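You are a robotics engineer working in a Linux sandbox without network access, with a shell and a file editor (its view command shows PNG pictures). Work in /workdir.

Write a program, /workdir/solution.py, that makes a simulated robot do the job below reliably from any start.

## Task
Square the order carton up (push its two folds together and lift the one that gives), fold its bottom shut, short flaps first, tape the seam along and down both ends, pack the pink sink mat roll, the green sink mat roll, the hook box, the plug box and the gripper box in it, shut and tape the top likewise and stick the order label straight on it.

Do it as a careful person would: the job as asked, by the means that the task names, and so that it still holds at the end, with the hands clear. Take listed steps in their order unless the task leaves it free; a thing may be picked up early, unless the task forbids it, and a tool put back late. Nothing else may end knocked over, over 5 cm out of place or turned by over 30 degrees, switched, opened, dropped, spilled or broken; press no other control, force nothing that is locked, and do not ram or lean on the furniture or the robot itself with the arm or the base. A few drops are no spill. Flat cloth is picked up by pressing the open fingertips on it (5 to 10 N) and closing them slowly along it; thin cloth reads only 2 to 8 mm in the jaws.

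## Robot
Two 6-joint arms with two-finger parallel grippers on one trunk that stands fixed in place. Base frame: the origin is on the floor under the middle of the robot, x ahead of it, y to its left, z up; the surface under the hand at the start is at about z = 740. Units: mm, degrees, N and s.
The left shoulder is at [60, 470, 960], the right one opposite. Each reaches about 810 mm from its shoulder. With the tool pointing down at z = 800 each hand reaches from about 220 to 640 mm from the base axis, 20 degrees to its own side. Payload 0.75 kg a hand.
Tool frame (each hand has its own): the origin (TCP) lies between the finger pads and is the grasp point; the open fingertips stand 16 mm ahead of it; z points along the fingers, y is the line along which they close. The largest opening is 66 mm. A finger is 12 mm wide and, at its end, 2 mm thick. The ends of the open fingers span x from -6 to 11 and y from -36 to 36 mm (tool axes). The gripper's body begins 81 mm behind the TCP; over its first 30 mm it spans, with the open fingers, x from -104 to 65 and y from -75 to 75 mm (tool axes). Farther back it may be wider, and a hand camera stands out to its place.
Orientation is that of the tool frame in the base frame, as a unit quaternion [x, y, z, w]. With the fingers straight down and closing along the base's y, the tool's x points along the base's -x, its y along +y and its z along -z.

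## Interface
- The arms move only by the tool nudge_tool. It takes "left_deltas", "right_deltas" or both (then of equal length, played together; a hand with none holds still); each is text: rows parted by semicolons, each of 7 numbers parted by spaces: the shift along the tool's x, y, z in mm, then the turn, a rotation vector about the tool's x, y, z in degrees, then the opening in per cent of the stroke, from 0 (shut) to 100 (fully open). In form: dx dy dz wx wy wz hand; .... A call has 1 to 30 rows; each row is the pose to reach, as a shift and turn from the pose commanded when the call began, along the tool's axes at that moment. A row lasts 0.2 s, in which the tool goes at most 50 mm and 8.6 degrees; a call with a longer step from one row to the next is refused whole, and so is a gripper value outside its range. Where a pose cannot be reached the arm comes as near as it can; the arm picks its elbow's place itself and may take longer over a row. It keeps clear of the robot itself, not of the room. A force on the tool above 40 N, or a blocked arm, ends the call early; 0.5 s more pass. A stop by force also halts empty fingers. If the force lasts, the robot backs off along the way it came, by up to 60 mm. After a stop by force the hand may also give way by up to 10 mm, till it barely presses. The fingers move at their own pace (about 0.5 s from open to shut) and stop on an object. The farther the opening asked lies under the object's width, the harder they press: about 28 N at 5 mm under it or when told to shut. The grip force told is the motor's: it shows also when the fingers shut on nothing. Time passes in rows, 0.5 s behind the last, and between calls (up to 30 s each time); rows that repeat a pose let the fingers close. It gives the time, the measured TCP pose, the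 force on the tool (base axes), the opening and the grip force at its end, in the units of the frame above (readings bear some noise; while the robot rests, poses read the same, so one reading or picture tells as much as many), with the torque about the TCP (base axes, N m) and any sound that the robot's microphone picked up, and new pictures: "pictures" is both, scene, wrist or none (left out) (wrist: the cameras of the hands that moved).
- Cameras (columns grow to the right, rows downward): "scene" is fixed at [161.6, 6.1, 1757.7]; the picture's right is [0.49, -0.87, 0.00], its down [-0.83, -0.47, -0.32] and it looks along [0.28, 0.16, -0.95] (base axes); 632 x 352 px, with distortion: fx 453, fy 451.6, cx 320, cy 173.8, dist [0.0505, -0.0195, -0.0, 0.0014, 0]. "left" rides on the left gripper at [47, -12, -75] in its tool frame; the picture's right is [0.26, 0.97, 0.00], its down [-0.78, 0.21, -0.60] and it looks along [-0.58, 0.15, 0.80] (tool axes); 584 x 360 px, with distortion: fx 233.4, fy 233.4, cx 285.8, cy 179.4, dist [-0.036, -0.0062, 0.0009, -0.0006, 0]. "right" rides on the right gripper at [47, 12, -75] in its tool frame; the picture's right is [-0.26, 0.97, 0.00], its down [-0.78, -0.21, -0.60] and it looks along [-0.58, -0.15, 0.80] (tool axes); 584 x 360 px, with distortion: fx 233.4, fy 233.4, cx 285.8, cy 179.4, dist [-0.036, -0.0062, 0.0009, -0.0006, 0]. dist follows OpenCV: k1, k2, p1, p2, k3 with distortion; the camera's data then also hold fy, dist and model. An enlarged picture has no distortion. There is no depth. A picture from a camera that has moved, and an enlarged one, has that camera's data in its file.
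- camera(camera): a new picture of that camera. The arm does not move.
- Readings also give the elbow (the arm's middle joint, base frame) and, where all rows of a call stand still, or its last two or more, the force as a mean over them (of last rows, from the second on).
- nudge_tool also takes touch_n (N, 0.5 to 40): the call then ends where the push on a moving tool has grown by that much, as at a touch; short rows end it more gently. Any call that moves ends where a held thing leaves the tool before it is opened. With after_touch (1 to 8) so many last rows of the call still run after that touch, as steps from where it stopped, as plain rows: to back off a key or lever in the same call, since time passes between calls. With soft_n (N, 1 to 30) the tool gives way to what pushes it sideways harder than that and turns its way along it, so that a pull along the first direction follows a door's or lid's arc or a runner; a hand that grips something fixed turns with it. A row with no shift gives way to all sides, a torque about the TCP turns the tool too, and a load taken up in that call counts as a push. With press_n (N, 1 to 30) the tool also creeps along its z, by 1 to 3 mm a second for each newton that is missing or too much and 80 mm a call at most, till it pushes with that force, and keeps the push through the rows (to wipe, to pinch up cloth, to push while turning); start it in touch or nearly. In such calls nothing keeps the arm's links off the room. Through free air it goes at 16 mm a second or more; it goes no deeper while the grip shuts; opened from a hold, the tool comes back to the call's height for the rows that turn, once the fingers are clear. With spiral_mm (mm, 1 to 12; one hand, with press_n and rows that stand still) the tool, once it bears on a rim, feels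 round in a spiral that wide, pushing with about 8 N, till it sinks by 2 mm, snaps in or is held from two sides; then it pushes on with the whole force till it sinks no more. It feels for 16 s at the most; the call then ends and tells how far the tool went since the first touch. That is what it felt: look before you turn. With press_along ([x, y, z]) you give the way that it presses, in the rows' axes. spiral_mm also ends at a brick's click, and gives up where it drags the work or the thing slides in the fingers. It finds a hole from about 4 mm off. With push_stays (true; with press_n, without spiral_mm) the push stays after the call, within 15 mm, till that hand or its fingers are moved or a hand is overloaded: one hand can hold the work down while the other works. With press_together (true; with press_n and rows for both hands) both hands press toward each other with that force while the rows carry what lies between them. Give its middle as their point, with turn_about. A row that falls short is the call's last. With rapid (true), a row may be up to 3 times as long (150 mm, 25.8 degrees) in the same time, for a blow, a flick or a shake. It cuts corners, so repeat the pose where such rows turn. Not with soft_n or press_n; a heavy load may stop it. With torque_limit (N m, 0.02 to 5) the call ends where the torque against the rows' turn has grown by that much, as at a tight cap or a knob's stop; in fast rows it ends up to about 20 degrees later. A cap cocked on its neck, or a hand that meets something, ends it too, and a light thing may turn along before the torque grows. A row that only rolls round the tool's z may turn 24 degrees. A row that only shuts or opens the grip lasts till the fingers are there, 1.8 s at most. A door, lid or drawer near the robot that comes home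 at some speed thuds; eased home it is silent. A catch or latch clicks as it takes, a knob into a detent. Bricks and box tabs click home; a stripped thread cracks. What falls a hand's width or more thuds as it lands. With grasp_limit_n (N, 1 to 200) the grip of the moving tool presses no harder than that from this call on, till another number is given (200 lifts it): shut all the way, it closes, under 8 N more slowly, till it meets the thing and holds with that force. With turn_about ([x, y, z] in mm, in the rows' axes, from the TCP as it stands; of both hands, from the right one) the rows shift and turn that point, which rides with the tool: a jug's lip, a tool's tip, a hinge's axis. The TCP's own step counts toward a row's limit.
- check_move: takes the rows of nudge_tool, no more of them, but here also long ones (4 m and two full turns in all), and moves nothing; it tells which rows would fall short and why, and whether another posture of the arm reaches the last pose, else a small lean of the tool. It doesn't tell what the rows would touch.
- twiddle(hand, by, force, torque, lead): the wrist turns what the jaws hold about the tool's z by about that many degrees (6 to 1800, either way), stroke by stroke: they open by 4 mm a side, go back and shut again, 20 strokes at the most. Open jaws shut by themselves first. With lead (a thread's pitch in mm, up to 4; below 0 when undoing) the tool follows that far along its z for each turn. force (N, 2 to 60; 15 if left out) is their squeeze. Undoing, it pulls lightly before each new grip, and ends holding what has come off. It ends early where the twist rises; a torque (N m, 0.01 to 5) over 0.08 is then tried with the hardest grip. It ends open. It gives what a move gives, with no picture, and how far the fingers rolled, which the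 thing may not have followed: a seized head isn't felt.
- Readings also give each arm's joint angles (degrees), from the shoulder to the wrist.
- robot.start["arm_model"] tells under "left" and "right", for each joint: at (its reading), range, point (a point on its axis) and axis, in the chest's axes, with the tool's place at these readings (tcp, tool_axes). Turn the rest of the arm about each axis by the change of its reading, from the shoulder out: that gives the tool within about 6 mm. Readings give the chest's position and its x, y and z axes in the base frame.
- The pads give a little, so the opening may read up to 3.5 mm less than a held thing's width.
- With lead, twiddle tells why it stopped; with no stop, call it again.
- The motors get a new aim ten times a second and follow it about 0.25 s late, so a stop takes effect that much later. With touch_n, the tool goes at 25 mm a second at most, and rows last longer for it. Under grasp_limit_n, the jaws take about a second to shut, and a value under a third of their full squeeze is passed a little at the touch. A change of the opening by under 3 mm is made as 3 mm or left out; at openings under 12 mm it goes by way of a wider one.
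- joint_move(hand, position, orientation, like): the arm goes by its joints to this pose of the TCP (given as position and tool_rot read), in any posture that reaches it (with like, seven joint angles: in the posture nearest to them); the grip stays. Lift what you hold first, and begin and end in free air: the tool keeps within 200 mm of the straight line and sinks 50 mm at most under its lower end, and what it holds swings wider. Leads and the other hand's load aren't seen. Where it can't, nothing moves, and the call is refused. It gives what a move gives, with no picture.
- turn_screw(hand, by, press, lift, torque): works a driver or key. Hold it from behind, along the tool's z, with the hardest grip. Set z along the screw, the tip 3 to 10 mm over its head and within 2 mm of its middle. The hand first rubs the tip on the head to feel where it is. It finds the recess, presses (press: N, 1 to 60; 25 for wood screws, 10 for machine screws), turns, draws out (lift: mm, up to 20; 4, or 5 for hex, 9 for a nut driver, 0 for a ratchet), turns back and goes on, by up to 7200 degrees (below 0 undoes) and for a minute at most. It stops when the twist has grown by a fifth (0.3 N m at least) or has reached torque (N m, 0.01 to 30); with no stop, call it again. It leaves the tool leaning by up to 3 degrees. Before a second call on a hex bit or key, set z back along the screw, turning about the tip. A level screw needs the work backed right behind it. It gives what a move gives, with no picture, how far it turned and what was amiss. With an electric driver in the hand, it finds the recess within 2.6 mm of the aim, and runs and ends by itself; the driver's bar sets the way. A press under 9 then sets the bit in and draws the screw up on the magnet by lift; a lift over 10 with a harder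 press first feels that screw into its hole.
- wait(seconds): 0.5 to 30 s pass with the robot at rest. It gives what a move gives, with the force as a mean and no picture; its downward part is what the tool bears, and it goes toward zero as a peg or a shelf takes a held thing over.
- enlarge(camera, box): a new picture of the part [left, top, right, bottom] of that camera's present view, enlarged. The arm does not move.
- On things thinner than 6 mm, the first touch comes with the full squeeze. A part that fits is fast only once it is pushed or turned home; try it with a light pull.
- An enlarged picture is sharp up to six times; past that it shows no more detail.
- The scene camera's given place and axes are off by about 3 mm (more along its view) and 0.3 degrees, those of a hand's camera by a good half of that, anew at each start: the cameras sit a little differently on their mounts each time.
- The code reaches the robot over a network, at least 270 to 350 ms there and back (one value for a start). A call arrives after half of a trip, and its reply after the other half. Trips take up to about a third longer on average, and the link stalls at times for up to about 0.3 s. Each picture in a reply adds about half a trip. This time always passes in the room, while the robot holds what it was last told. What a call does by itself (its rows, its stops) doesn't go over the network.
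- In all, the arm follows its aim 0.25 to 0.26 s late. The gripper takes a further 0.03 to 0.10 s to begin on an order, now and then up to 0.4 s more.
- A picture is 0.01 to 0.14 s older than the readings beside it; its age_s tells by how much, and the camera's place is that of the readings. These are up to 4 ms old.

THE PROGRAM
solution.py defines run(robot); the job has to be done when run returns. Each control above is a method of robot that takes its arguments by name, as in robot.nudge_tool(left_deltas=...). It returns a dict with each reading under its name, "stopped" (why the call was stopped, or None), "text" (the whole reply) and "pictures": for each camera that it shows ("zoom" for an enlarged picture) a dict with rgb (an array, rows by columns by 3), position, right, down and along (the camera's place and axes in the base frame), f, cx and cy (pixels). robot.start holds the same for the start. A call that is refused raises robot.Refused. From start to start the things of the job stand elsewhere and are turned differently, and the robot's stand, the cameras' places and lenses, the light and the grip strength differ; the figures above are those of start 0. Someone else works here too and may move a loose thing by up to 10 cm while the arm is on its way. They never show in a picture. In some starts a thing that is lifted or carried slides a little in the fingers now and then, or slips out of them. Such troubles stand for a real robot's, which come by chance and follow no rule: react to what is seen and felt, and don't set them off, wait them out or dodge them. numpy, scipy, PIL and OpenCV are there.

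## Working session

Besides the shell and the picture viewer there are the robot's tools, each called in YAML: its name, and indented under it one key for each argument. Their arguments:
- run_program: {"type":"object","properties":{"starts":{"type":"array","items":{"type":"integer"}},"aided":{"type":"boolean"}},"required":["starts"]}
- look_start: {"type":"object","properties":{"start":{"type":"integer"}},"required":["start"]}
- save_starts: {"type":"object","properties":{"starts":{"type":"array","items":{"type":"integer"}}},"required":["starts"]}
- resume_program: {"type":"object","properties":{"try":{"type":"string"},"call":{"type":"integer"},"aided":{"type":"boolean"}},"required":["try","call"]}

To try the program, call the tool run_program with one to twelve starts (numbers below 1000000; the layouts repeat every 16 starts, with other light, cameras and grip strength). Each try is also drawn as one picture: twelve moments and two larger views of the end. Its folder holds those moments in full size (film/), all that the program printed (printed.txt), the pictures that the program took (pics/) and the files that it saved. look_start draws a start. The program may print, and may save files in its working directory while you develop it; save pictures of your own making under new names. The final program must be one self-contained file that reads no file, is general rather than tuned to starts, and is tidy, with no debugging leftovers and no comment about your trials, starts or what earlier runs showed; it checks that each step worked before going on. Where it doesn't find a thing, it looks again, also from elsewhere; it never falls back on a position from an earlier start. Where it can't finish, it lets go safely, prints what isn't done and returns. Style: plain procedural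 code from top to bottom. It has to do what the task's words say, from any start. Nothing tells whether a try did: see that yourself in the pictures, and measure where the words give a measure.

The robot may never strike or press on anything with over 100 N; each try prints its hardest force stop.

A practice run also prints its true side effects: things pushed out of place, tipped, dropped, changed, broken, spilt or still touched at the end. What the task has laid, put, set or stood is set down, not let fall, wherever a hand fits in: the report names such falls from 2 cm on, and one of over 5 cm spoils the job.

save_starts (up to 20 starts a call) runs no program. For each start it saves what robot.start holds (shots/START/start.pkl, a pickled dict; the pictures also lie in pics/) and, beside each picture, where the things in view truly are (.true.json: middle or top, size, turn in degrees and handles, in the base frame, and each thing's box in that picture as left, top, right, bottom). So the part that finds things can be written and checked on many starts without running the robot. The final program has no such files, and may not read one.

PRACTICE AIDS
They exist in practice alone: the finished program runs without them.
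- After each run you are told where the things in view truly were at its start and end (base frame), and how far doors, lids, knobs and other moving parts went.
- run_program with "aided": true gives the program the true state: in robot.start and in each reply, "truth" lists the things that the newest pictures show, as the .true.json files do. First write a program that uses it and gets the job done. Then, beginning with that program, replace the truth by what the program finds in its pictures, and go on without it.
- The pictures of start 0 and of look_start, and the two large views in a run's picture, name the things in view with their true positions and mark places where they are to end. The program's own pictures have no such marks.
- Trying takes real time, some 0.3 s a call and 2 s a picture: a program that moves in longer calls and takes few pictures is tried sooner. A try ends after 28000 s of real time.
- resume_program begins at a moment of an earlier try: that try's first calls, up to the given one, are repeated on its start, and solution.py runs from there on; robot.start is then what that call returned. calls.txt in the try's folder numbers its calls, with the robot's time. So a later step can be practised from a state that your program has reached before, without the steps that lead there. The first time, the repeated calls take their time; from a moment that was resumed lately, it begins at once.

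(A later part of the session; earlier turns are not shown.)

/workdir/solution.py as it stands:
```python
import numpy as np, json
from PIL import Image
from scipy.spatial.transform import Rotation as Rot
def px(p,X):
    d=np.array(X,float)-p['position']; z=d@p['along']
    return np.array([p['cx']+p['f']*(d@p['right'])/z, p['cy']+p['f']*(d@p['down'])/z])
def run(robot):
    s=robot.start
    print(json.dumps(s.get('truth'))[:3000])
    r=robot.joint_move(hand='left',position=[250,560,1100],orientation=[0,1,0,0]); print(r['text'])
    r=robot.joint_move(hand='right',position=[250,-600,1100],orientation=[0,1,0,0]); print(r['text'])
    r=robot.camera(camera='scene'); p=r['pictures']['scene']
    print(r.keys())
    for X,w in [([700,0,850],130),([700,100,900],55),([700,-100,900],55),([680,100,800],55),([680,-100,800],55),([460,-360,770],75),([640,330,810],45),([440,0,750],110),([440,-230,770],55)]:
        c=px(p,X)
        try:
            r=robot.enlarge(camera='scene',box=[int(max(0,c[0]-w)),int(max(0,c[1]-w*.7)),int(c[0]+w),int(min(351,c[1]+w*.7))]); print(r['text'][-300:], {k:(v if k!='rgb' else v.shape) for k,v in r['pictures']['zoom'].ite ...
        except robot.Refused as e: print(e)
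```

```bash
cd /workdir; ls runs/003_start15 runs/003_start15/pics; cat runs/003_start15/calls.txt; head -c 6000 runs/003_start15/printed.txt | tail -c 3000; cat > /workdir/mont.py <<'E'
import sys
from PIL import Image, ImageDraw
def mont(files,out,cols=2,scale=1.0):
    ims=[Image.open(f).convert('RGB') for f in files]
    ims=[i.resize((int(i.width*scale),int(i.height*scale)),Image.LANCZOS) for i in ims]
    w=max(i.width for i in ims);h=max(i.height for i in ims)
    rows=(len(ims)+cols-1)//cols
    W=Image.new('RGB',(w*cols,h*rows))
    for k,i in enumerate(ims):
        ImageDraw.Draw(i).text((2,2),files[k].split('/')[-1],fill=(255,255,0))
        W.paste(i,((k%cols)*w,(k//cols)*h))
    W.save(out)
if __name__=='__main__':
    mont(sys.argv[4:],sys.argv[1],int(sys.argv[2]),float(sys.argv[3]))
E
python3 mont.py pics/m.png 2 1 runs/003_start15/pics/*zoom*.png
```

```text
runs/003_start15:
calls.txt
film
film.png
pics
printed.txt
solution.py

runs/003_start15/pics:
000_left.json
000_left.png
000_right.json
000_right.png
000_scene.json
000_scene.png
003_scene.json
003_scene.png
004_zoom.json
004_zoom.png
005_zoom.json
005_zoom.png
006_zoom.json
006_zoom.png
007_zoom.json
007_zoom.png
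008_zoom.json
008_zoom.png
009_zoom.json
009_zoom.png
010_zoom.json
010_zoom.png
011_zoom.json
011_zoom.png
012_zoom.json
012_zoom.png
1 2.2 s joint_move
2 4.9 s joint_move
3 5.2 s camera
4 5.7 s enlarge
5 6.1 s enlarge
6 6.6 s enlarge
7 7.1 s enlarge
8 7.5 s enlarge
9 8.0 s enlarge
10 8.5 s enlarge
11 8.9 s enlarge
12 9.4 s enlarge
r_force: 0.2
left_joint angles: [-24.9, -26.9, 0.0, 108.8, 0.0, 98.9, -25.1]
left_elbow: [-14.9, 435.0, 1254.0]
right_position: [349.3, -42.9, 1023.9]
right_tool_rot: [-0.004, 1.0, -0.01, -0.007]
right_force: [-0.4, -1.7, -0.2]
right_wrist_torque: [0.07, -0.01, -0.02]
right_gripper_width: 65.9
right_finger_force: 0.0
right_joint angles: [55.9, 36.5, 0.0, 42.5, 0.1, 102.5, 55.4]
right_elbow: [187.0, -283.1, 1166.1]
chest position: [0.1, -0.1, 960.0]
chest axes: [[1.0, 0.0, 0.0], [0.0, 1.0, 0.0], [0.0, 0.0, 1.0]]
time_s: 4.9
left_position: [251.4, 559.1, 1096.8]
left_tool_rot: [0.002, 1.0, -0.003, -0.006]
left_force: [2.8, 0.2, 1.9]
left_wrist_torque: [0.01, -0.04, 0.04]
left_gripper_width: 65.9
left_finger_force: 0.0
left_joint angles: [-25.0, -27.0, 0.0, 108.9, 0.0, 99.0, -25.3]
left_elbow: [-14.9, 435.0, 1254.0]
right_position: [251.3, -600.1, 1096.6]
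right_tool_rot: [-0.002, 1.0, 0.004, -0.007]
right_force: [3.9, -0.3, 2.0]
right_wrist_torque: [0.0, 0.05, -0.08]
right_gripper_width: 65.9
right_finger_force: 0.1
right_joint angles: [-34.2, -23.1, 0.0, 106.0, 0.0, 98.0, -34.5]
right_elbow: [8.0, -435.0, 1259.0]
chest position: [0.1, -0.1, 960.0]
chest axes: [[1.0, -0.0001, 0.0], [0.0001, 1.0, 0.0], [0.0, 0.0, 1.0]]
dict_keys(['stopped', 'text', 'taken', 'truth', 'pictures'])
2.03 times; it has an f, cx and cy of its own {'position': array([  85.3,   73. , 2087.1]), 'right': array([ 0.1525, -0.9883,  0.    ]), 'down': array([-0.9548, -0.1473, -0.2584]), 'along': array([ 0.2553,  0.0394, -0.966 ]), 'f': 960.3, 'cx': 200.0, 'cy': 350.7, 'age_s': 0.103, 'rgb': (351, 632, 3)}
4.57 times; it has an f, cx and cy of its own {'position': array([  85.3,   73. , 2087.1]), 'right': array([ 0.1525, -0.9883,  0.    ]), 'down': array([-0.9548, -0.1473, -0.2584]), 'along': array([ 0.2553,  0.0394, -0.966 ]), 'f': 2166.3, 'cx': 206.7, 'cy': 647.3, 'age_s': 0.077, 'rgb': (351, 632, 3)}
4.56 times; it has an f, cx and cy of its own {'position': array([  85.3,   73. , 2087.1]), 'right': array([ 0.1525, -0.9883,  0.    ]), 'down': array([-0.9548, -0.1473, -0.2584]), 'along': array([ 0.2553,  0.0394, -0.966 ]), 'f': 2161.7, 'cx': -119.2, 'cy': 600.2, 'age_s': 0.061, 'rgb': (351, 632, 3)}
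4.56 times; it has an f, cx and cy of its own {'position': array([  85.3,   73. , 2087.1]), 'right': array([ 0.1525, -0.9883,  0.    ]), 'down': array([-0.9548, -0.1473, -0.2584]), 'along': array([ 0.2553,  0.0394, -0.966 ]), 'f': 2161.7, 'cx': 220.5, 'cy': 546.3, 'age_s': 0.115, 'rgb': (351, 632, 3)}
4.56 times; it has an f, cx and cy of its own {'position': array([  85.3,   73. , 2087.1]), 'right': array([ 0.1525, -0.9883,  0.    ]), 'down': array([-0.9548, -0.1473, -0.2584]), 'along': array([ 0.2553,  0.0394, -0.966 ]), 'f': 2159.4, 'cx': -87.4, 'cy': 504.9, 'age_s': 0.109, 'rgb': (351, 632, 3)}
3.35 times; it has an f, cx and cy of its own {'position': array([  85.3,   73. , 2087.1]), 'right': array([ 0.1525, -0.9883,  0.    ]), 'down': array([-0.9548, -0.1473, -0.2584]), 'along':
```

View /workdir/pics/m.png

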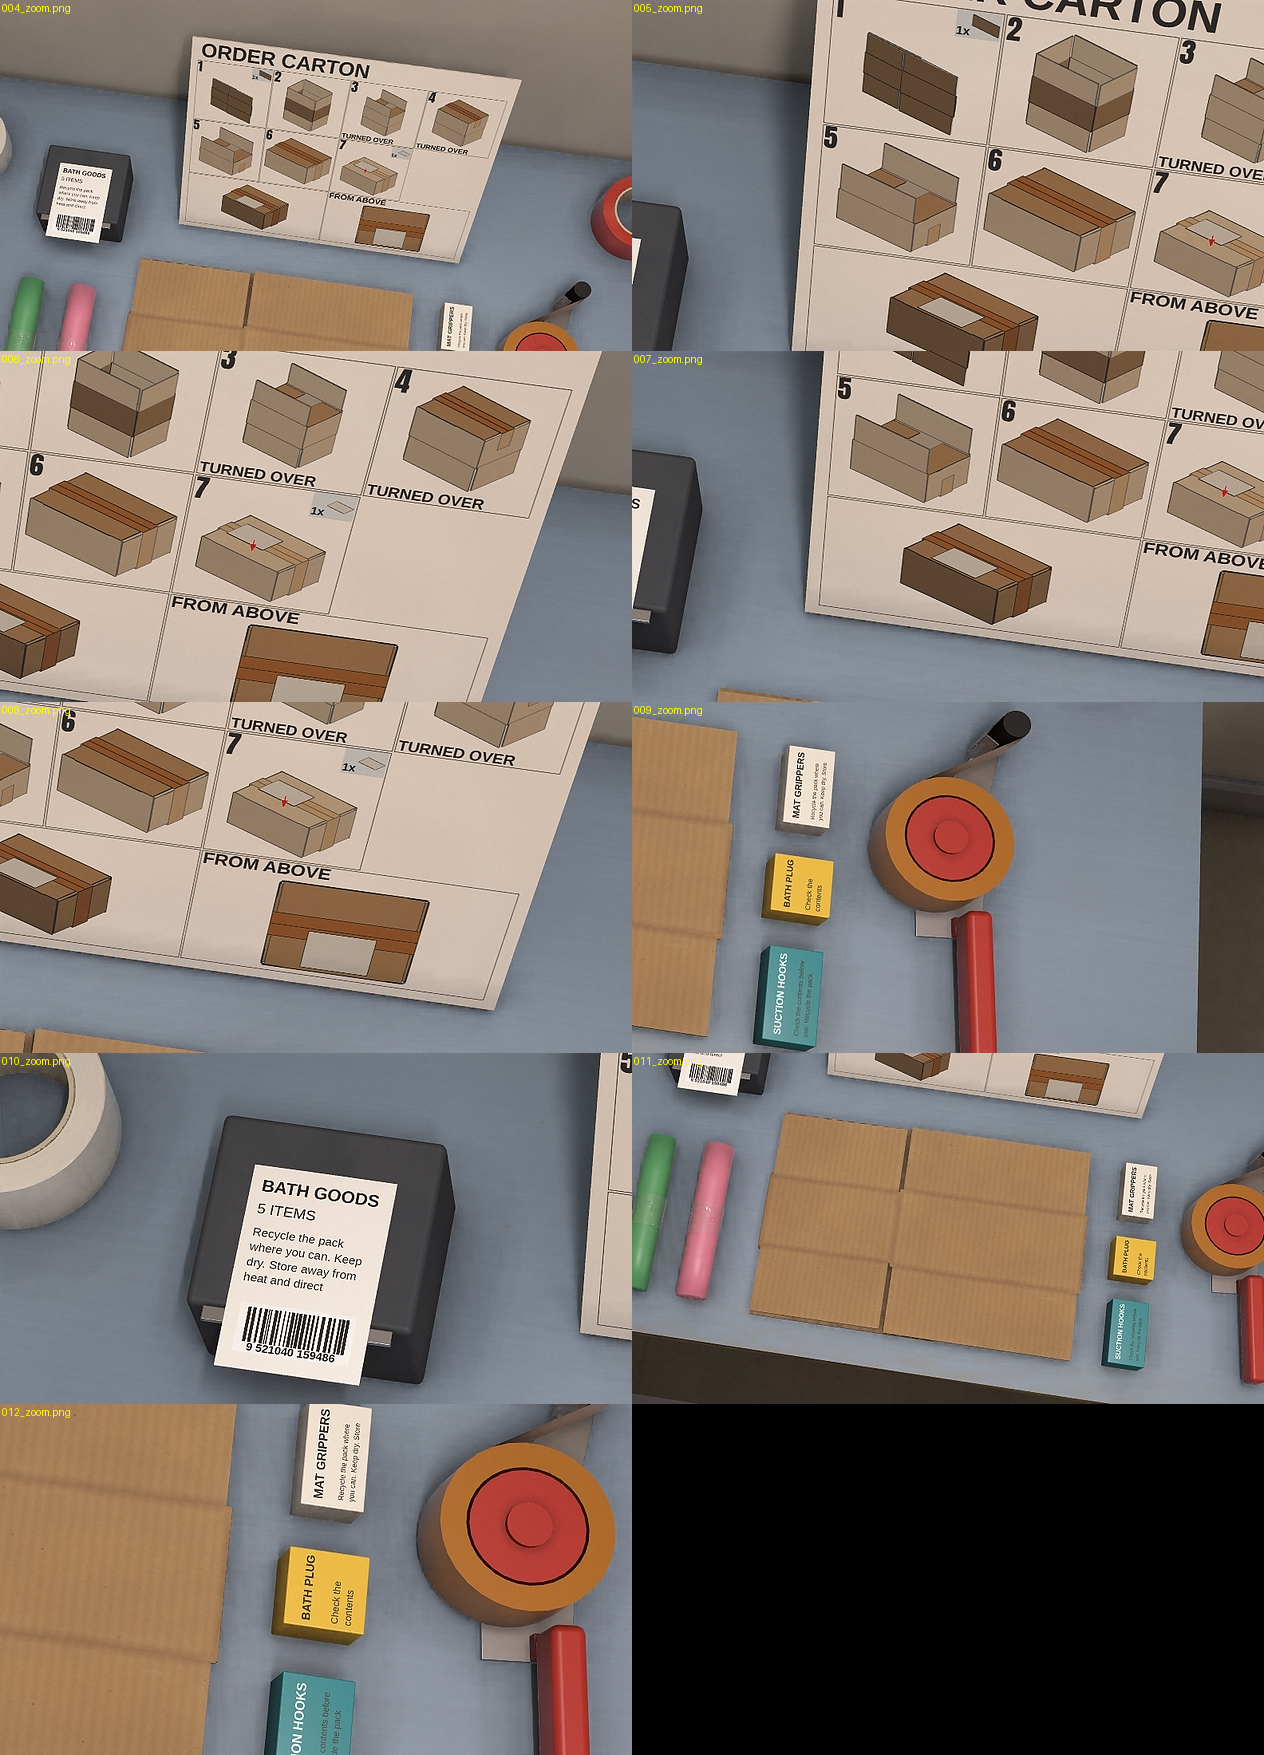

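View /workdir/runs/003_start15/film.png

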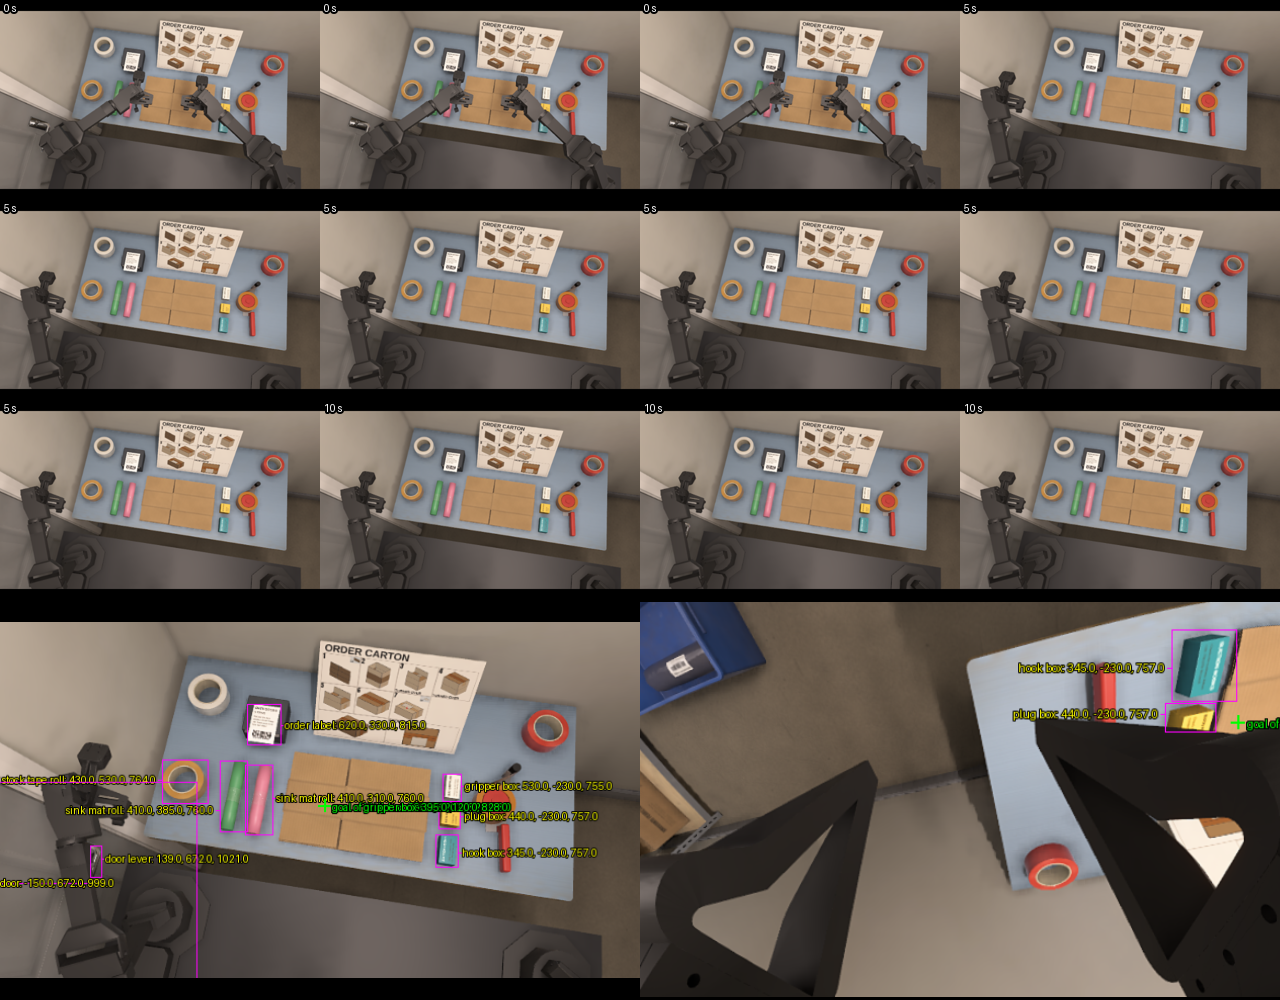

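```bash
mkdir -p /workdir/dev; cd /workdir
cat > dev/base0.py <<'E'
import numpy as np, json, cv2
from PIL import Image
from scipy.spatial.transform import Rotation as Rot, Slerp
A=lambda *v: np.array(v[0] if len(v)==1 else v,float)
unit=lambda v: A(v)/np.linalg.norm(v)
def px(p,X):
    d=np.array(X,float)-p['position']; z=d@p['along']
    return np.array([p['cx']+p['f']*(d@p['right'])/z, p['cy']+p['f']*(d@p['down'])/z])
def frame(z,x):
    z=unit(z); x=unit(A(x)-(A(x)@z)*z); return np.column_stack([x,np.cross(z,x),z])
def quat(R): return [float(v) for v in Rot.from_matrix(R).as_quat()]
def zoom(robot,cam,p,X,w):
    c=px(p,X); H,W=p['rgb'].shape[:2]
    b=[int(max(0,c[0]-w)),int(max(0,c[1]-w*.58)),int(min(W,c[0]+w)),int(min(H,c[1]+w*.58))]
    try: return robot.enlarge(camera=cam,box=b)['pictures']['zoom']
    except robot.Refused as e: print('zoom refused',e)
def camlook(hand,C,T,roll=0):
    # tool pose that puts the hand camera at C looking at T
    s=1 if hand=='left' else -1
    Rc=np.column_stack([unit([0.26*s,0.97,0]),unit([-.78,.21*s,-.6]),unit([-.58,.15*s,.8])])
    a=unit(A(T)-A(C)); up=A(0,0,1)
    dn=unit(up-(up@a)*a); rt=np.cross(dn,a)
    Rw=Rot.from_rotvec(a*np.radians(roll)).as_matrix()@np.column_stack([rt,dn,a])
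    R=Rot.from_matrix(Rw@Rc.T).as_matrix()
    return A(C)-R@A(47,-12*s,-75),R
E
cat dev/base0.py > solution.py; cat >> solution.py <<'E'
def run(robot):
    def view(hand,C,T,ws,roll=0):
        p,R=camlook(hand,C,T,roll)
        try:
            r=robot.joint_move(hand=hand,position=list(map(float,p)),orientation=quat(R))
        except robot.Refused as e:
            print('refused',C,e); return
        print(C,r[hand+'_position'],r[hand+'_joint angles'],r['stopped'])
        r=robot.camera(camera=hand); pic=r['pictures'][hand]
        for X,w in ws: zoom(robot,hand,pic,X,w)
        return pic
    robot.joint_move(hand='left',position=[250,400,1100],orientation=[0,1,0,0])
    G=[560,-380,770]
    view('right',[540,-380,960],[560,-380,770],[(G,90),([440,-370,770],90)])
    view('right',[520,-540,900],[560,-380,770],[(G,80),([440,-370,770],90)])
    view('right',[400,-520,900],[560,-380,770],[(G,60)])
    view('right',[540,-240,930],[560,-380,770],[(G,80),([440,-370,770],90)])
    r=robot.nudge_tool(right_deltas='0 0 -20 0 0 0 100;0 0 -40 0 0 0 0;0 0 -40 0 0 0 0;0 0 -40 0 0 0 0',pictures='wrist')
    print(r['text']); print(r.get('taken'))
    r=robot.check_move(right_deltas='0 0 -20 0 0 0 100;0 900 -40 0 0 0 0'); print(r)
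    view('left',[500,330,900],[620,330,800],[([610,330,800],80)])
    view('left',[560,470,900],[620,330,800],[([610,330,800],80)])
E
```

```text
(no output)
```

run_program:
  starts: [15]
  aided: true

```text
start 15: the program ran to its end; ended at 24 s after 24 calls; force stops 0; side effects: none; picture: runs/004_start15/film.png
truly, at the start (base frame, mm): sink mat roll middle [410.0, 310.0, 760.0], turned 0.0 degrees; order carton inside top [395.0, 120.0, 828.0], turned -90.0 degrees; sink mat roll middle [410.0, 385.0, 760.0], turned 0.0 degrees; hook box middle [345.0, -230.0, 757.0], turned 0.0 degrees; plug box middle [440.0, -230.0, 757.0], turned 0.0 degrees; gripper box middle [530.0, -230.0, 755.0], turned 0.0 degrees; order label middle [620.0, 330.0, 815.0], turned -90.0 degrees; order carton left bottom flap middle [350.0, 155.0, 749.0], turned to 0.0 degrees (shut 90.0, open 0.0); order carton back bottom flap middle [346.0, -50.0, 752.0], turned to 0.0 degrees (shut 90.0, open 0.0); order carton left wall middle [440.0, 155.0, 749.0], turned to 2.0 degrees (shut 90.0, open 0.0); order carton front bottom flap middle [346.0, 120.0, 742.0], turned to 0.0 degrees (shut 90.0, open 0.0); order carton back wall middle [440.0, -50.0, 752.0], turned to 178.0 degrees (shut 90.0, open 0.0); order carton left top flap middle [530.0, 155.0, 749.0], turned to 0.0 degrees (shut 90.0, open 0.0); order carton back top flap middle [534.0, -50.0, 752.0], turned to 0.0 degrees (shut 90.0, open 0.0); order carton front top flap middle [534.0, 120.0, 742.0], turned to 0.0 degrees (shut 90.0, open 0.0); label feeder middle [646.0, 330.0, 777.0], turned -90.0 degrees
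truly, at the end (base frame, mm): sink mat roll middle [410.0, 310.0, 760.0], turned 0.0 degrees; order carton inside top [395.0, 120.0, 828.0], turned -90.0 degrees; sink mat roll middle [410.0, 385.0, 760.0], turned 0.0 degrees; hook box middle [345.0, -230.0, 757.0], turned 0.0 degrees; plug box middle [440.0, -230.0, 757.0], turned 0.0 degrees; gripper box middle [530.0, -230.0, 755.0], turned 0.0 degrees; order label middle [620.0, 330.0, 815.0], turned -90.0 degrees; label feeder middle [646.0, 330.0, 777.0], turned -90.0 degrees; red tape gun middle [458.0, -358.0, 769.0], turned 5.0 degrees; stock tape roll middle [710.0, 520.0, 764.0], turned -90.0 degrees; stock tape roll middle [430.0, 530.0, 764.0], turned -90.0 degrees; order carton left top flap middle [530.0, 155.0, 749.0], turned to 0.0 degrees (shut 90.0, open 0.0); order carton back top flap middle [534.0, -50.0, 752.0], turned to 0.0 degrees (shut 90.0, open 0.0); stock tape roll middle [740.0, -480.0, 764.0], turned -90.0 degrees; order carton back wall middle [440.0, -50.0, 752.0], turned to 178.0 degrees (shut 90.0, open 0.0); order carton left wall middle [440.0, 155.0, 749.0], turned to 2.0 degrees (shut 90.0, open 0.0)
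truly, parts that move: order carton left bottom flap turns from 90 (shut) to 0 (open) degrees: 0 at the start, 0 to 0 on the way, 0 at the end; order carton back bottom flap turns from 90 (shut) to 0 (open) degrees: 0 at the start, 0 to 0 on the way, 0 at the end; order carton left wall turns from 90 (shut) to 0 (open) degrees: 2 at the start, 2 to 2 on the way, 2 at the end; order carton front bottom flap turns from 90 (shut) to 0 (open) degrees: 0 at the start, 0 to 0 on the way, 0 at the end; order carton back wall turns from 90 (shut) to 0 (open) degrees: 178 at the start, 178 to 178 on the way, 178 at the end; order carton left top flap turns from 90 (shut) to 0 (open) degrees: 0 at the start, 0 to 0 on the way, 0 at the end; order carton back top flap turns from 90 (shut) to 0 (open) degrees: 0 at the start, 0 to 0 on the way, 0 at the end; order carton front top flap turns from 90 (shut) to 0 (open) degrees: 0 at the start, 0 to 0 on the way, 0 at the end
200.0, 40.0, 40.0], 'yaw': 0.0, 'tilt': 0, 'foot_top_z': [740.0, 780.0]}, {'name': 'hook box', 'centre': [345.0, -230.0, 757.0], 'size': [80.0, 45.0, 35.0], 'yaw': 0.0, 'tilt': 0, 'foot_top_z': [740.0, 775.0]}, {'name': 'plug box', 'centre': [440.0, -230.0, 757.0], 'size': [50.0, 50.0, 35.0], 'yaw': 0.0, 'tilt': 0, 'foot_top_z': [740.0, 775.0]}, {'name': 'gripper box', 'centre': [530.0, -230.0, 755.0], 'size': [70.0, 40.0, 30.0], 'yaw': 0.0, 'tilt': 0, 'foot_top_z': [740.0, 770.0]}, {'name': 'order label', 'centre': [620.0, 330.0, 815.0], 'size': [76.0, 114.0, 0.0], 'yaw': -90.0, 'tilt': 0, 'foot_top_z': [814.0, 816.0]}, {'name': 'red tape gun', 'centre': [458.0, -358.0, 769.0], 'size': [307.0, 125.0, 58.0], 'yaw': 5.0, 'tilt': 0, 'foot_top_z': [740.0, 798.0], 'handles': [[367.0, -383.0, 769.0]]}, {'name': 'order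 carton back top flap', 'centre': [534.0, -50.0, 752.0], 'handles': [[569.0, -50.0, 752.0]], 'moves': 'turns', 'axis': [0.0, 1.0, 0.0], 'pivot': [491.0, -50.0, 752.0], 'now': 0.0, 'shut_open': [90.0, 0.0]}, {'name': 'stock tape roll', 'centre': [740.0, -480.0, 764.0], 'size': [116.0, 116.0, 48.0], 'yaw': -90.0, 'tilt': 0, 'foot_top_z': [740.0, 788.0]}, {'name': 'order carton back wall', 'centre': [440.0, -50.0, 752.0], 'moves': 'turns', 'axis': [-1.0, 0.0, 0.0], 'pivot': [440.0, -170.0, 750.0], 'now': 178.0, 'shut_open': [90.0, 0.0]}, {'name': 'door lever', 'centre': [139.0, 672.0, 1021.0], 'handles': [[108.0, 594.0, 1022.0]], 'moves': 'turns', 'axis': [0.0, -1.0, 0.0], 'pivot': [178.0, 652.0, 1020.0], 'now': -0.0, 'shut_open': [0.0, 40.0]}, {'name': 'leaflet', 'centre': [734.0, -20.0, 873.0], 'size': [420.0, 193.0, 265.0], 'yaw': -90.0, 'tilt': 0, 'foot_top_z': [740.0, 1005.0]}, {'name': 'order carton back bottom flap', 'centre': [346.0, -50.0, 752.0], 'handles': [[311.0, -89.0, 752.0]], 'moves': 'turns', 'axis': [0.0, -1.0, 0.0], 'pivot': [389.0, -50.0, 752.0], 'now': 0.0, 'shut_open': [90.0, 0.0]}, {'name': 'stock tape roll', 'centre': [430.0, 530.0, 764.0], 'size': [116.0, 116.0, 48.0], 'yaw': -90.0, 'tilt': 0, 'foot_top_z': [740.0, 788.0]}, {'name': 'order carton front top flap', 'centre': [534.0, 120.0, 742.0], 'handles': [[569.0, 120.0, 742.0]], 'moves': 'turns', 'axis': [0.0, -1.0, 0.0], 'pivot': [491.0, 120.0, 742.0], 'now': 0.0, 'shut_open': [90.0, 0.0]}], 'pictures': {}}
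[500, 330, 900] [556.5, 329.3, 829.5] [17.4, 34.1, 0.0, 85.8, -5.5, 49.1, 5.9] None
[560, 470, 900] [581.9, 403.0, 836.3] [0.6, 37.9, 0.0, 78.8, 21.3, 58.2, -91.5] None
```

```bash
cd /workdir; cut -c1-700 runs/004_start15/printed.txt; ls runs/004_start15/pics/*.png; python3 mont.py pics/m.png 2 1 $(ls runs/004_start15/pics/0{0[1-9],1*}*.png | head -12)
```

```text
[540, -380, 960] [540.8, -382.1, 862.0] [8.7, 62.2, 0.0, 30.7, 4.7, 118.6, -4.4] None
[520, -540, 900] [531.1, -473.4, 824.4] [-6.7, 33.4, 0.0, 88.8, 17.5, 59.1, -106.8] None
[400, -520, 900] [451.5, -468.6, 837.9] [-8.1, 14.3, 0.0, 120.5, 28.8, 35.9, -86.9] None
[540, -240, 930] [543.5, -297.9, 849.8] [21.3, 40.4, 0.0, 69.2, -4.4, 73.1, 89.6] None
time_s: 17.4
left_position: [250.5, 399.6, 1096.6]
left_tool_rot: [-0.002, 1.0, 0.002, -0.007]
left_force: [1.3, -1.1, 0.9]
left_mean force: [1.34, -0.52, 0.86]
left_wrist_torque: [-0.01, -0.03, 0.03]
left_gripper_width: 65.9
left_finger_force: 0.2
left_joint angles: [20.2, -28.5, 0.0, 110.0, 0.1, 99.3, 20.4]
left_elbow: [-24.9, 500.8, 1252.0]
right_position: [542.0, -295.6, 875.6]
right_tool_rot: [0.552, 0.832, -0.052, 0.011]
right_force: [0.6, 0.1, -3.4]
right_mean force: [0.62, -0.35, -2.83]
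right_wrist_torque: [0.12, -0.07, -0.05]
right_gripper_width: 0.0
right_finger_force: 24.9
right_joint angles: [21.6, 39.7, 0.0, 65.5, -4.5, 79.0, 89.7]
right_elbow: [280.9, -381.8, 1152.9]
right joints allow a turn about the tool's z of: [80.0, -260.0]
chest position: [0.1, -0.1, 960.0]
chest axes: [[1.0, 0.0, 0.0], [0.0, 1.0, 0.0], [0.0, 0.0, 1.0]]
None
{'stopped': None, 'text': 'right hand would fall short: row 2 (row 2: the arm is stretched; short by 840.0 mm and 0.0 degrees; no clear posture reaches the last pose from here)', 'right hand would fall short': 'row 2 (row 2: the arm is stretched; short by 840.0 mm and 0.0 degrees; no clear posture reaches the last pose from here)', 'truth': [{'name': 'sink mat roll', 'centre': [410.0, 310.0, 760.0], 'size': [200.0, 40.0, 40.0], 'yaw': 0.0, 'tilt': 0, 'foot_top_z': [740.0, 780.0]}, {'name': 'order carton inside', 'top': [395.0, 120.0, 828.0], 'size': [228.0, 158.0], 'yaw': -90.0}, {'name': 'sink mat roll', 'centre': [410.0, 385.0, 760.0], 'size': [200.0, 40.0, 40.0], 'yaw': 0.0, 'tilt': 0, 'f
[500, 330, 900] [556.5, 329.3, 829.5] [17.4, 34.1, 0.0, 85.8, -5.5, 49.1, 5.9] None
[560, 470, 900] [581.9, 403.0, 836.3] [0.6, 37.9, 0.0, 78.8, 21.3, 58.2, -91.5] None
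runs/004_start15/pics/000_left.png
runs/004_start15/pics/000_right.png
runs/004_start15/pics/000_scene.png
runs/004_start15/pics/003_right.png
runs/004_start15/pics/004_zoom.png
runs/004_start15/pics/005_zoom.png
runs/004_start15/pics/008_right.png
runs/004_start15/pics/009_zoom.png
runs/004_start15/pics/010_zoom.png
runs/004_start15/pics/012_right.png
runs/004_start15/pics/013_zoom.png
runs/004_start15/pics/016_right.png
runs/004_start15/pics/017_zoom.png
runs/004_start15/pics/018_zoom.png
runs/004_start15/pics/019_right.png
runs/004_start15/pics/023_left.png
runs/004_start15/pics/024_zoom.png
runs/004_start15/pics/026_left.png
runs/004_start15/pics/027_zoom.png
```

View /workdir/pics/m.png

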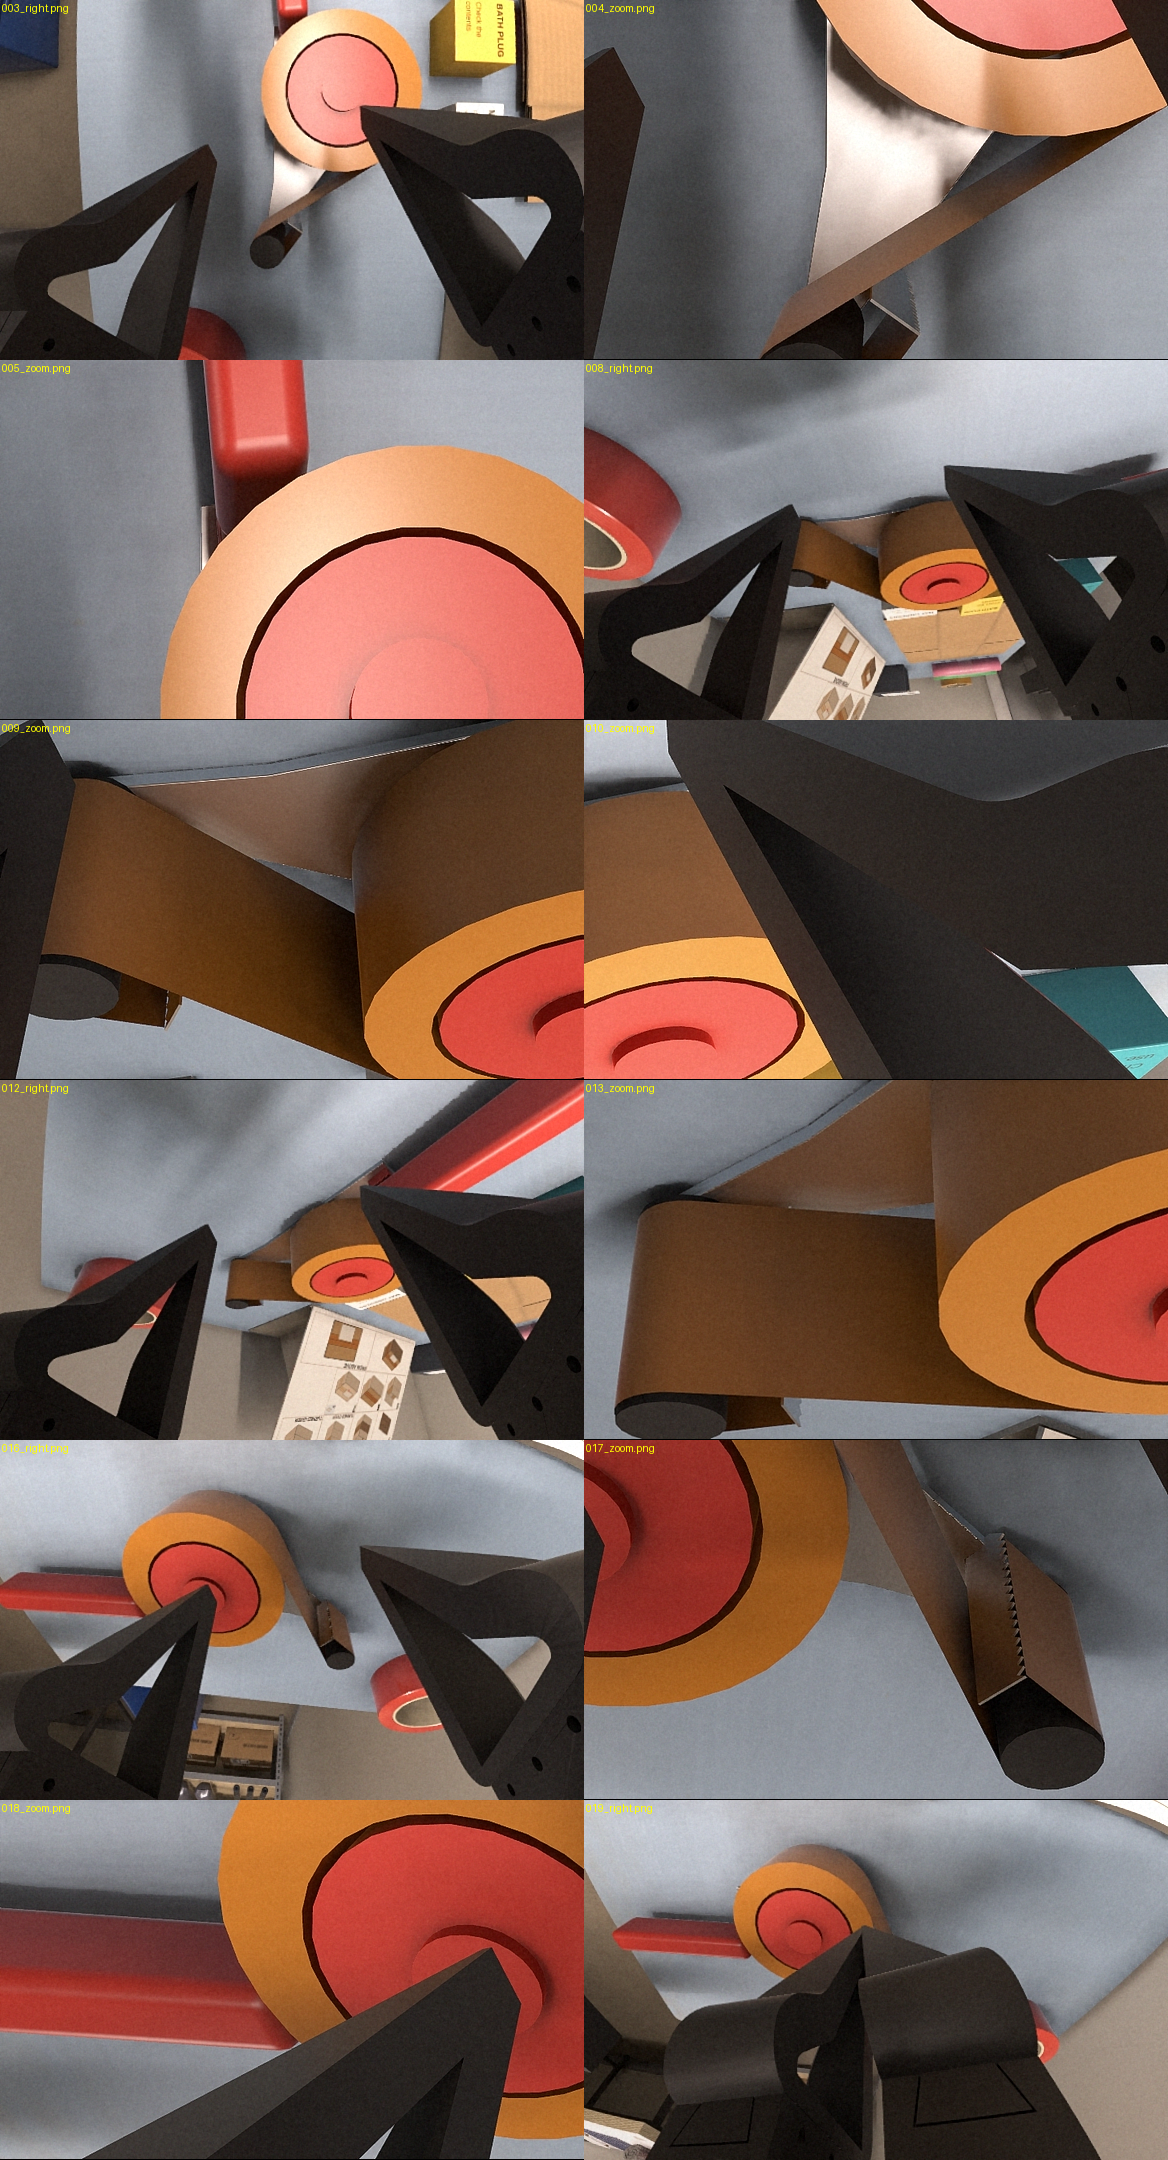

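```bash
cd /workdir; cat > dev/ortho.py <<'E'
import numpy as np, json, cv2, sys
from PIL import Image
def load(f):
    p=json.load(open(f.replace('.png','.json')))
    for k in ('position','right','down','along'): p[k]=np.array(p[k])
    p['rgb']=np.array(Image.open(f).convert('RGB')); return p
def proj(p,X):
    d=np.asarray(X,float)-p['position']; z=d@p['along']; x=d@p['right']/z; y=d@p['down']/z
    if 'dist' in p:
        k1,k2,p1,p2,k3=p['dist']; r2=x*x+y*y; s=1+k1*r2+k2*r2*r2
        x,y=x*s+2*p1*x*y+p2*(r2+2*x*x),y*s+p1*(r2+2*y*y)+2*p2*x*y
    return np.stack([p['cx']+p['f']*x,p['cy']+p.get('fy',p['f'])*y],-1)
def ortho(p,x0,x1,y0,y1,z,s=3,grid=20):
    xs=np.arange(x1,x0,-1/s); ys=np.arange(y1,y0,-1/s)
    X=np.stack([*np.meshgrid(xs,ys,indexing='ij'),np.full((len(xs),len(ys)),z)],-1)
    uv=proj(p,X).astype(np.float32)
    im=cv2.remap(p['rgb'],uv[...,0],uv[...,1],cv2.INTER_CUBIC)
    if grid:
        ov=im.copy()
        for x in range(int(np.ceil(x0/grid))*grid,int(x1),grid):
            r=int(round((x1-x)*s)); cv2.line(ov,(0,r),(im.shape[1],r),(255,255,0),1); cv2.putText(im,str(x),(0,r),0,.35,(255,255,255))
        for y in range(int(np.ceil(y0/grid))*grid,int(y1),grid):
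            c=int(round((y1-y)*s)); cv2.line(ov,(c,0),(c,im.shape[0]),(255,255,0),1); cv2.putText(im,str(y),(c,10),0,.35,(255,255,255))
        im=cv2.addWeighted(im,.75,ov,.25,0)
    return im
E
cat > /tmp/a.py <<'E'
import sys; sys.path.insert(0,'dev')
from ortho import *
p=load('runs/003_start15/pics/009_zoom.png')
a=ortho(p,300,630,-430,-280,794,3.5); b=ortho(p,300,630,-430,-280,742,3.5)
p=load('runs/004_start15/pics/003_right.png')
c=ortho(p,300,630,-430,-280,794,3.5)
Image.fromarray(np.hstack([a,b,c])).save('pics/o.png')
E
python3 /tmp/a.py; python3 mont.py pics/m.png 2 1 runs/004_start15/pics/02*.png
```

```text
(no output)
```

View /workdir/pics/o.png

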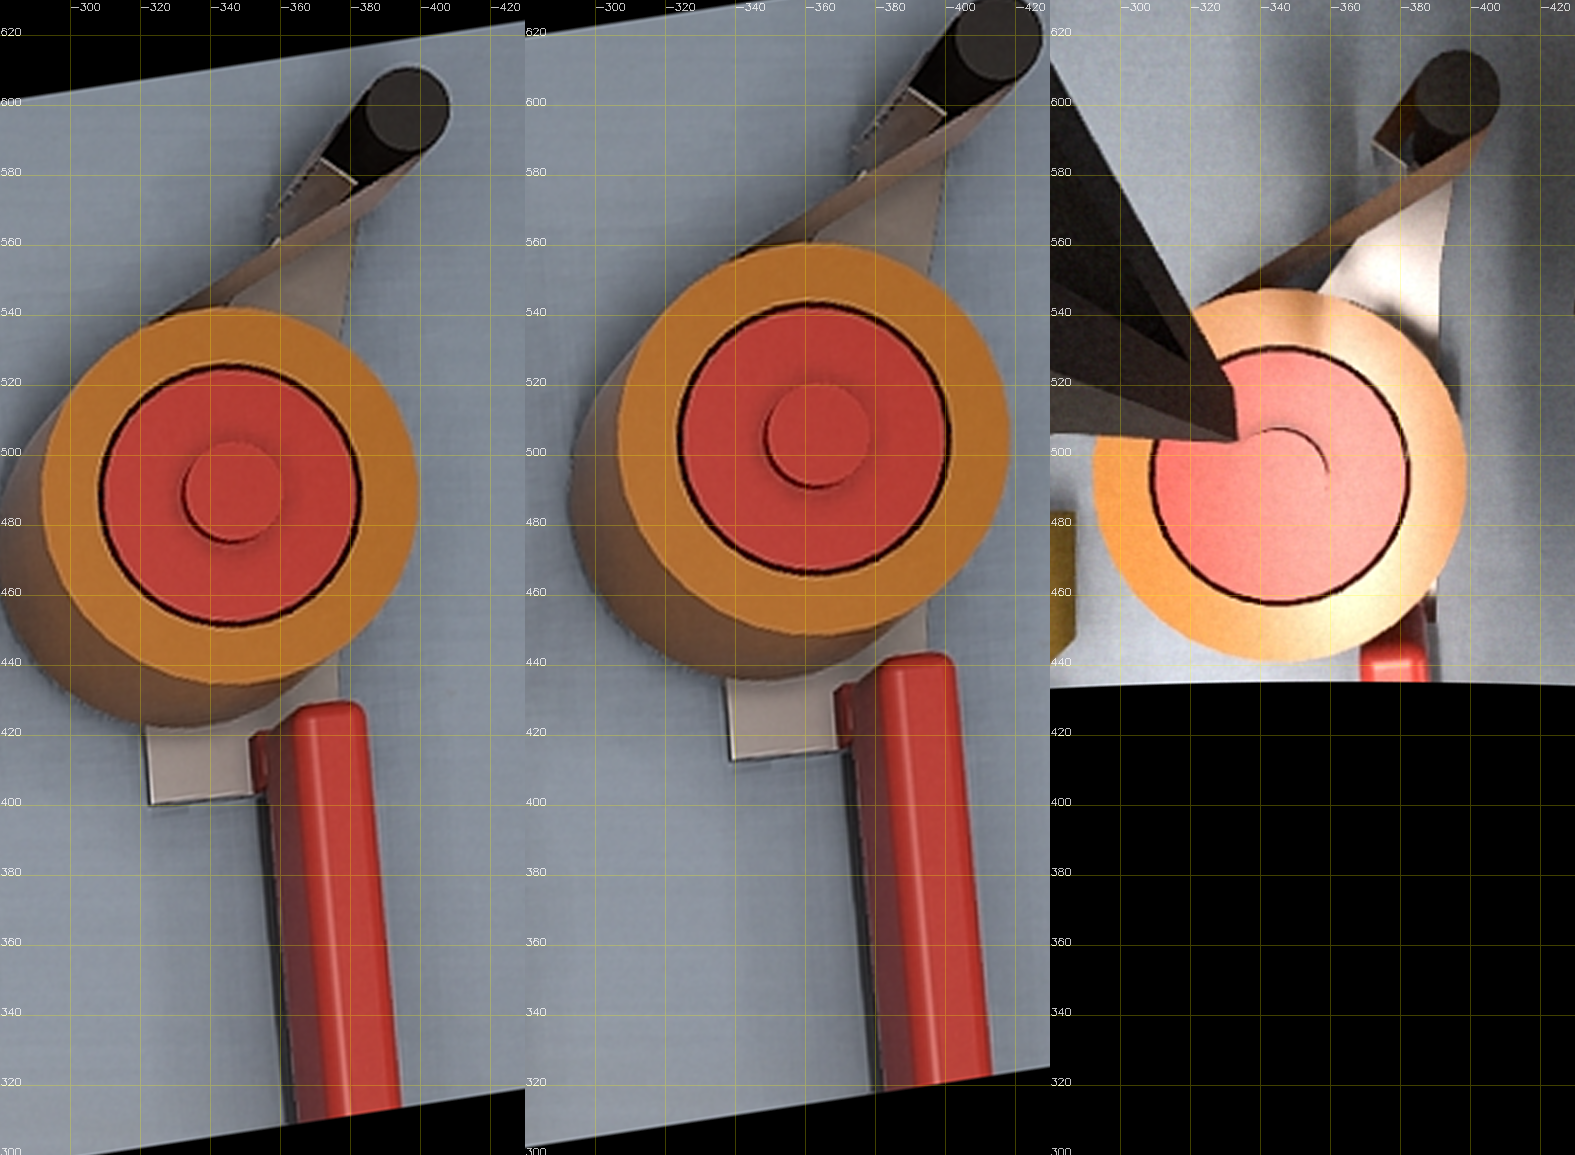

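View /workdir/pics/m.png

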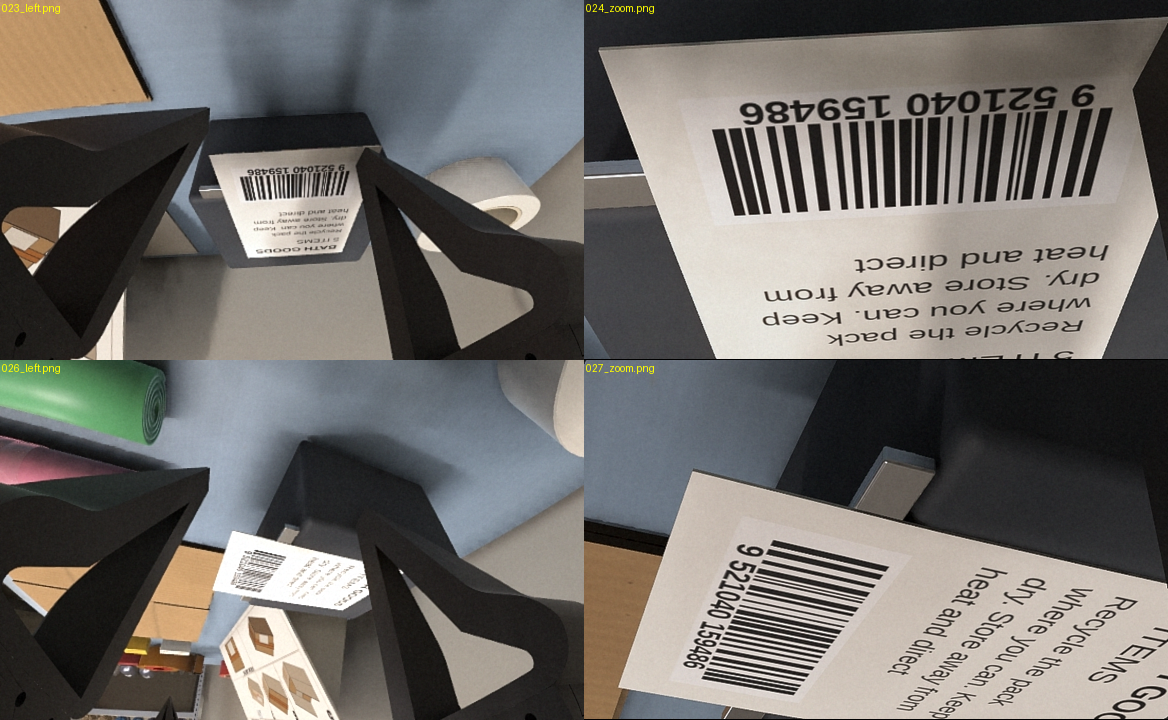

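```bash
cd /workdir
cat dev/base0.py > solution.py; cat >> solution.py <<'E'
import time
def run(robot):
    t=time.time()
    robot.joint_move(hand='left',position=[250,400,1100],orientation=[0,1,0,0])
    p=robot.start['pictures']['scene']
    for R in (frame([0,1,0],[1,0,0]),frame([0,1,0],[0,0,1])):
        r=robot.joint_move(hand='right',position=[400,80,1000],orientation=quat(R))
        for g in (100,0):
            r=robot.nudge_tool(right_deltas=f'0 0 0 0 0 0 {g};0 0 0 0 0 0 {g}')
            print(r['right_position'],r['right_tool_rot'],r['right_joint angles'])
            zoom(robot,'scene',p,[400,-20,1000],95)
    print(time.time()-t)
E
```

```text
(no output)
```

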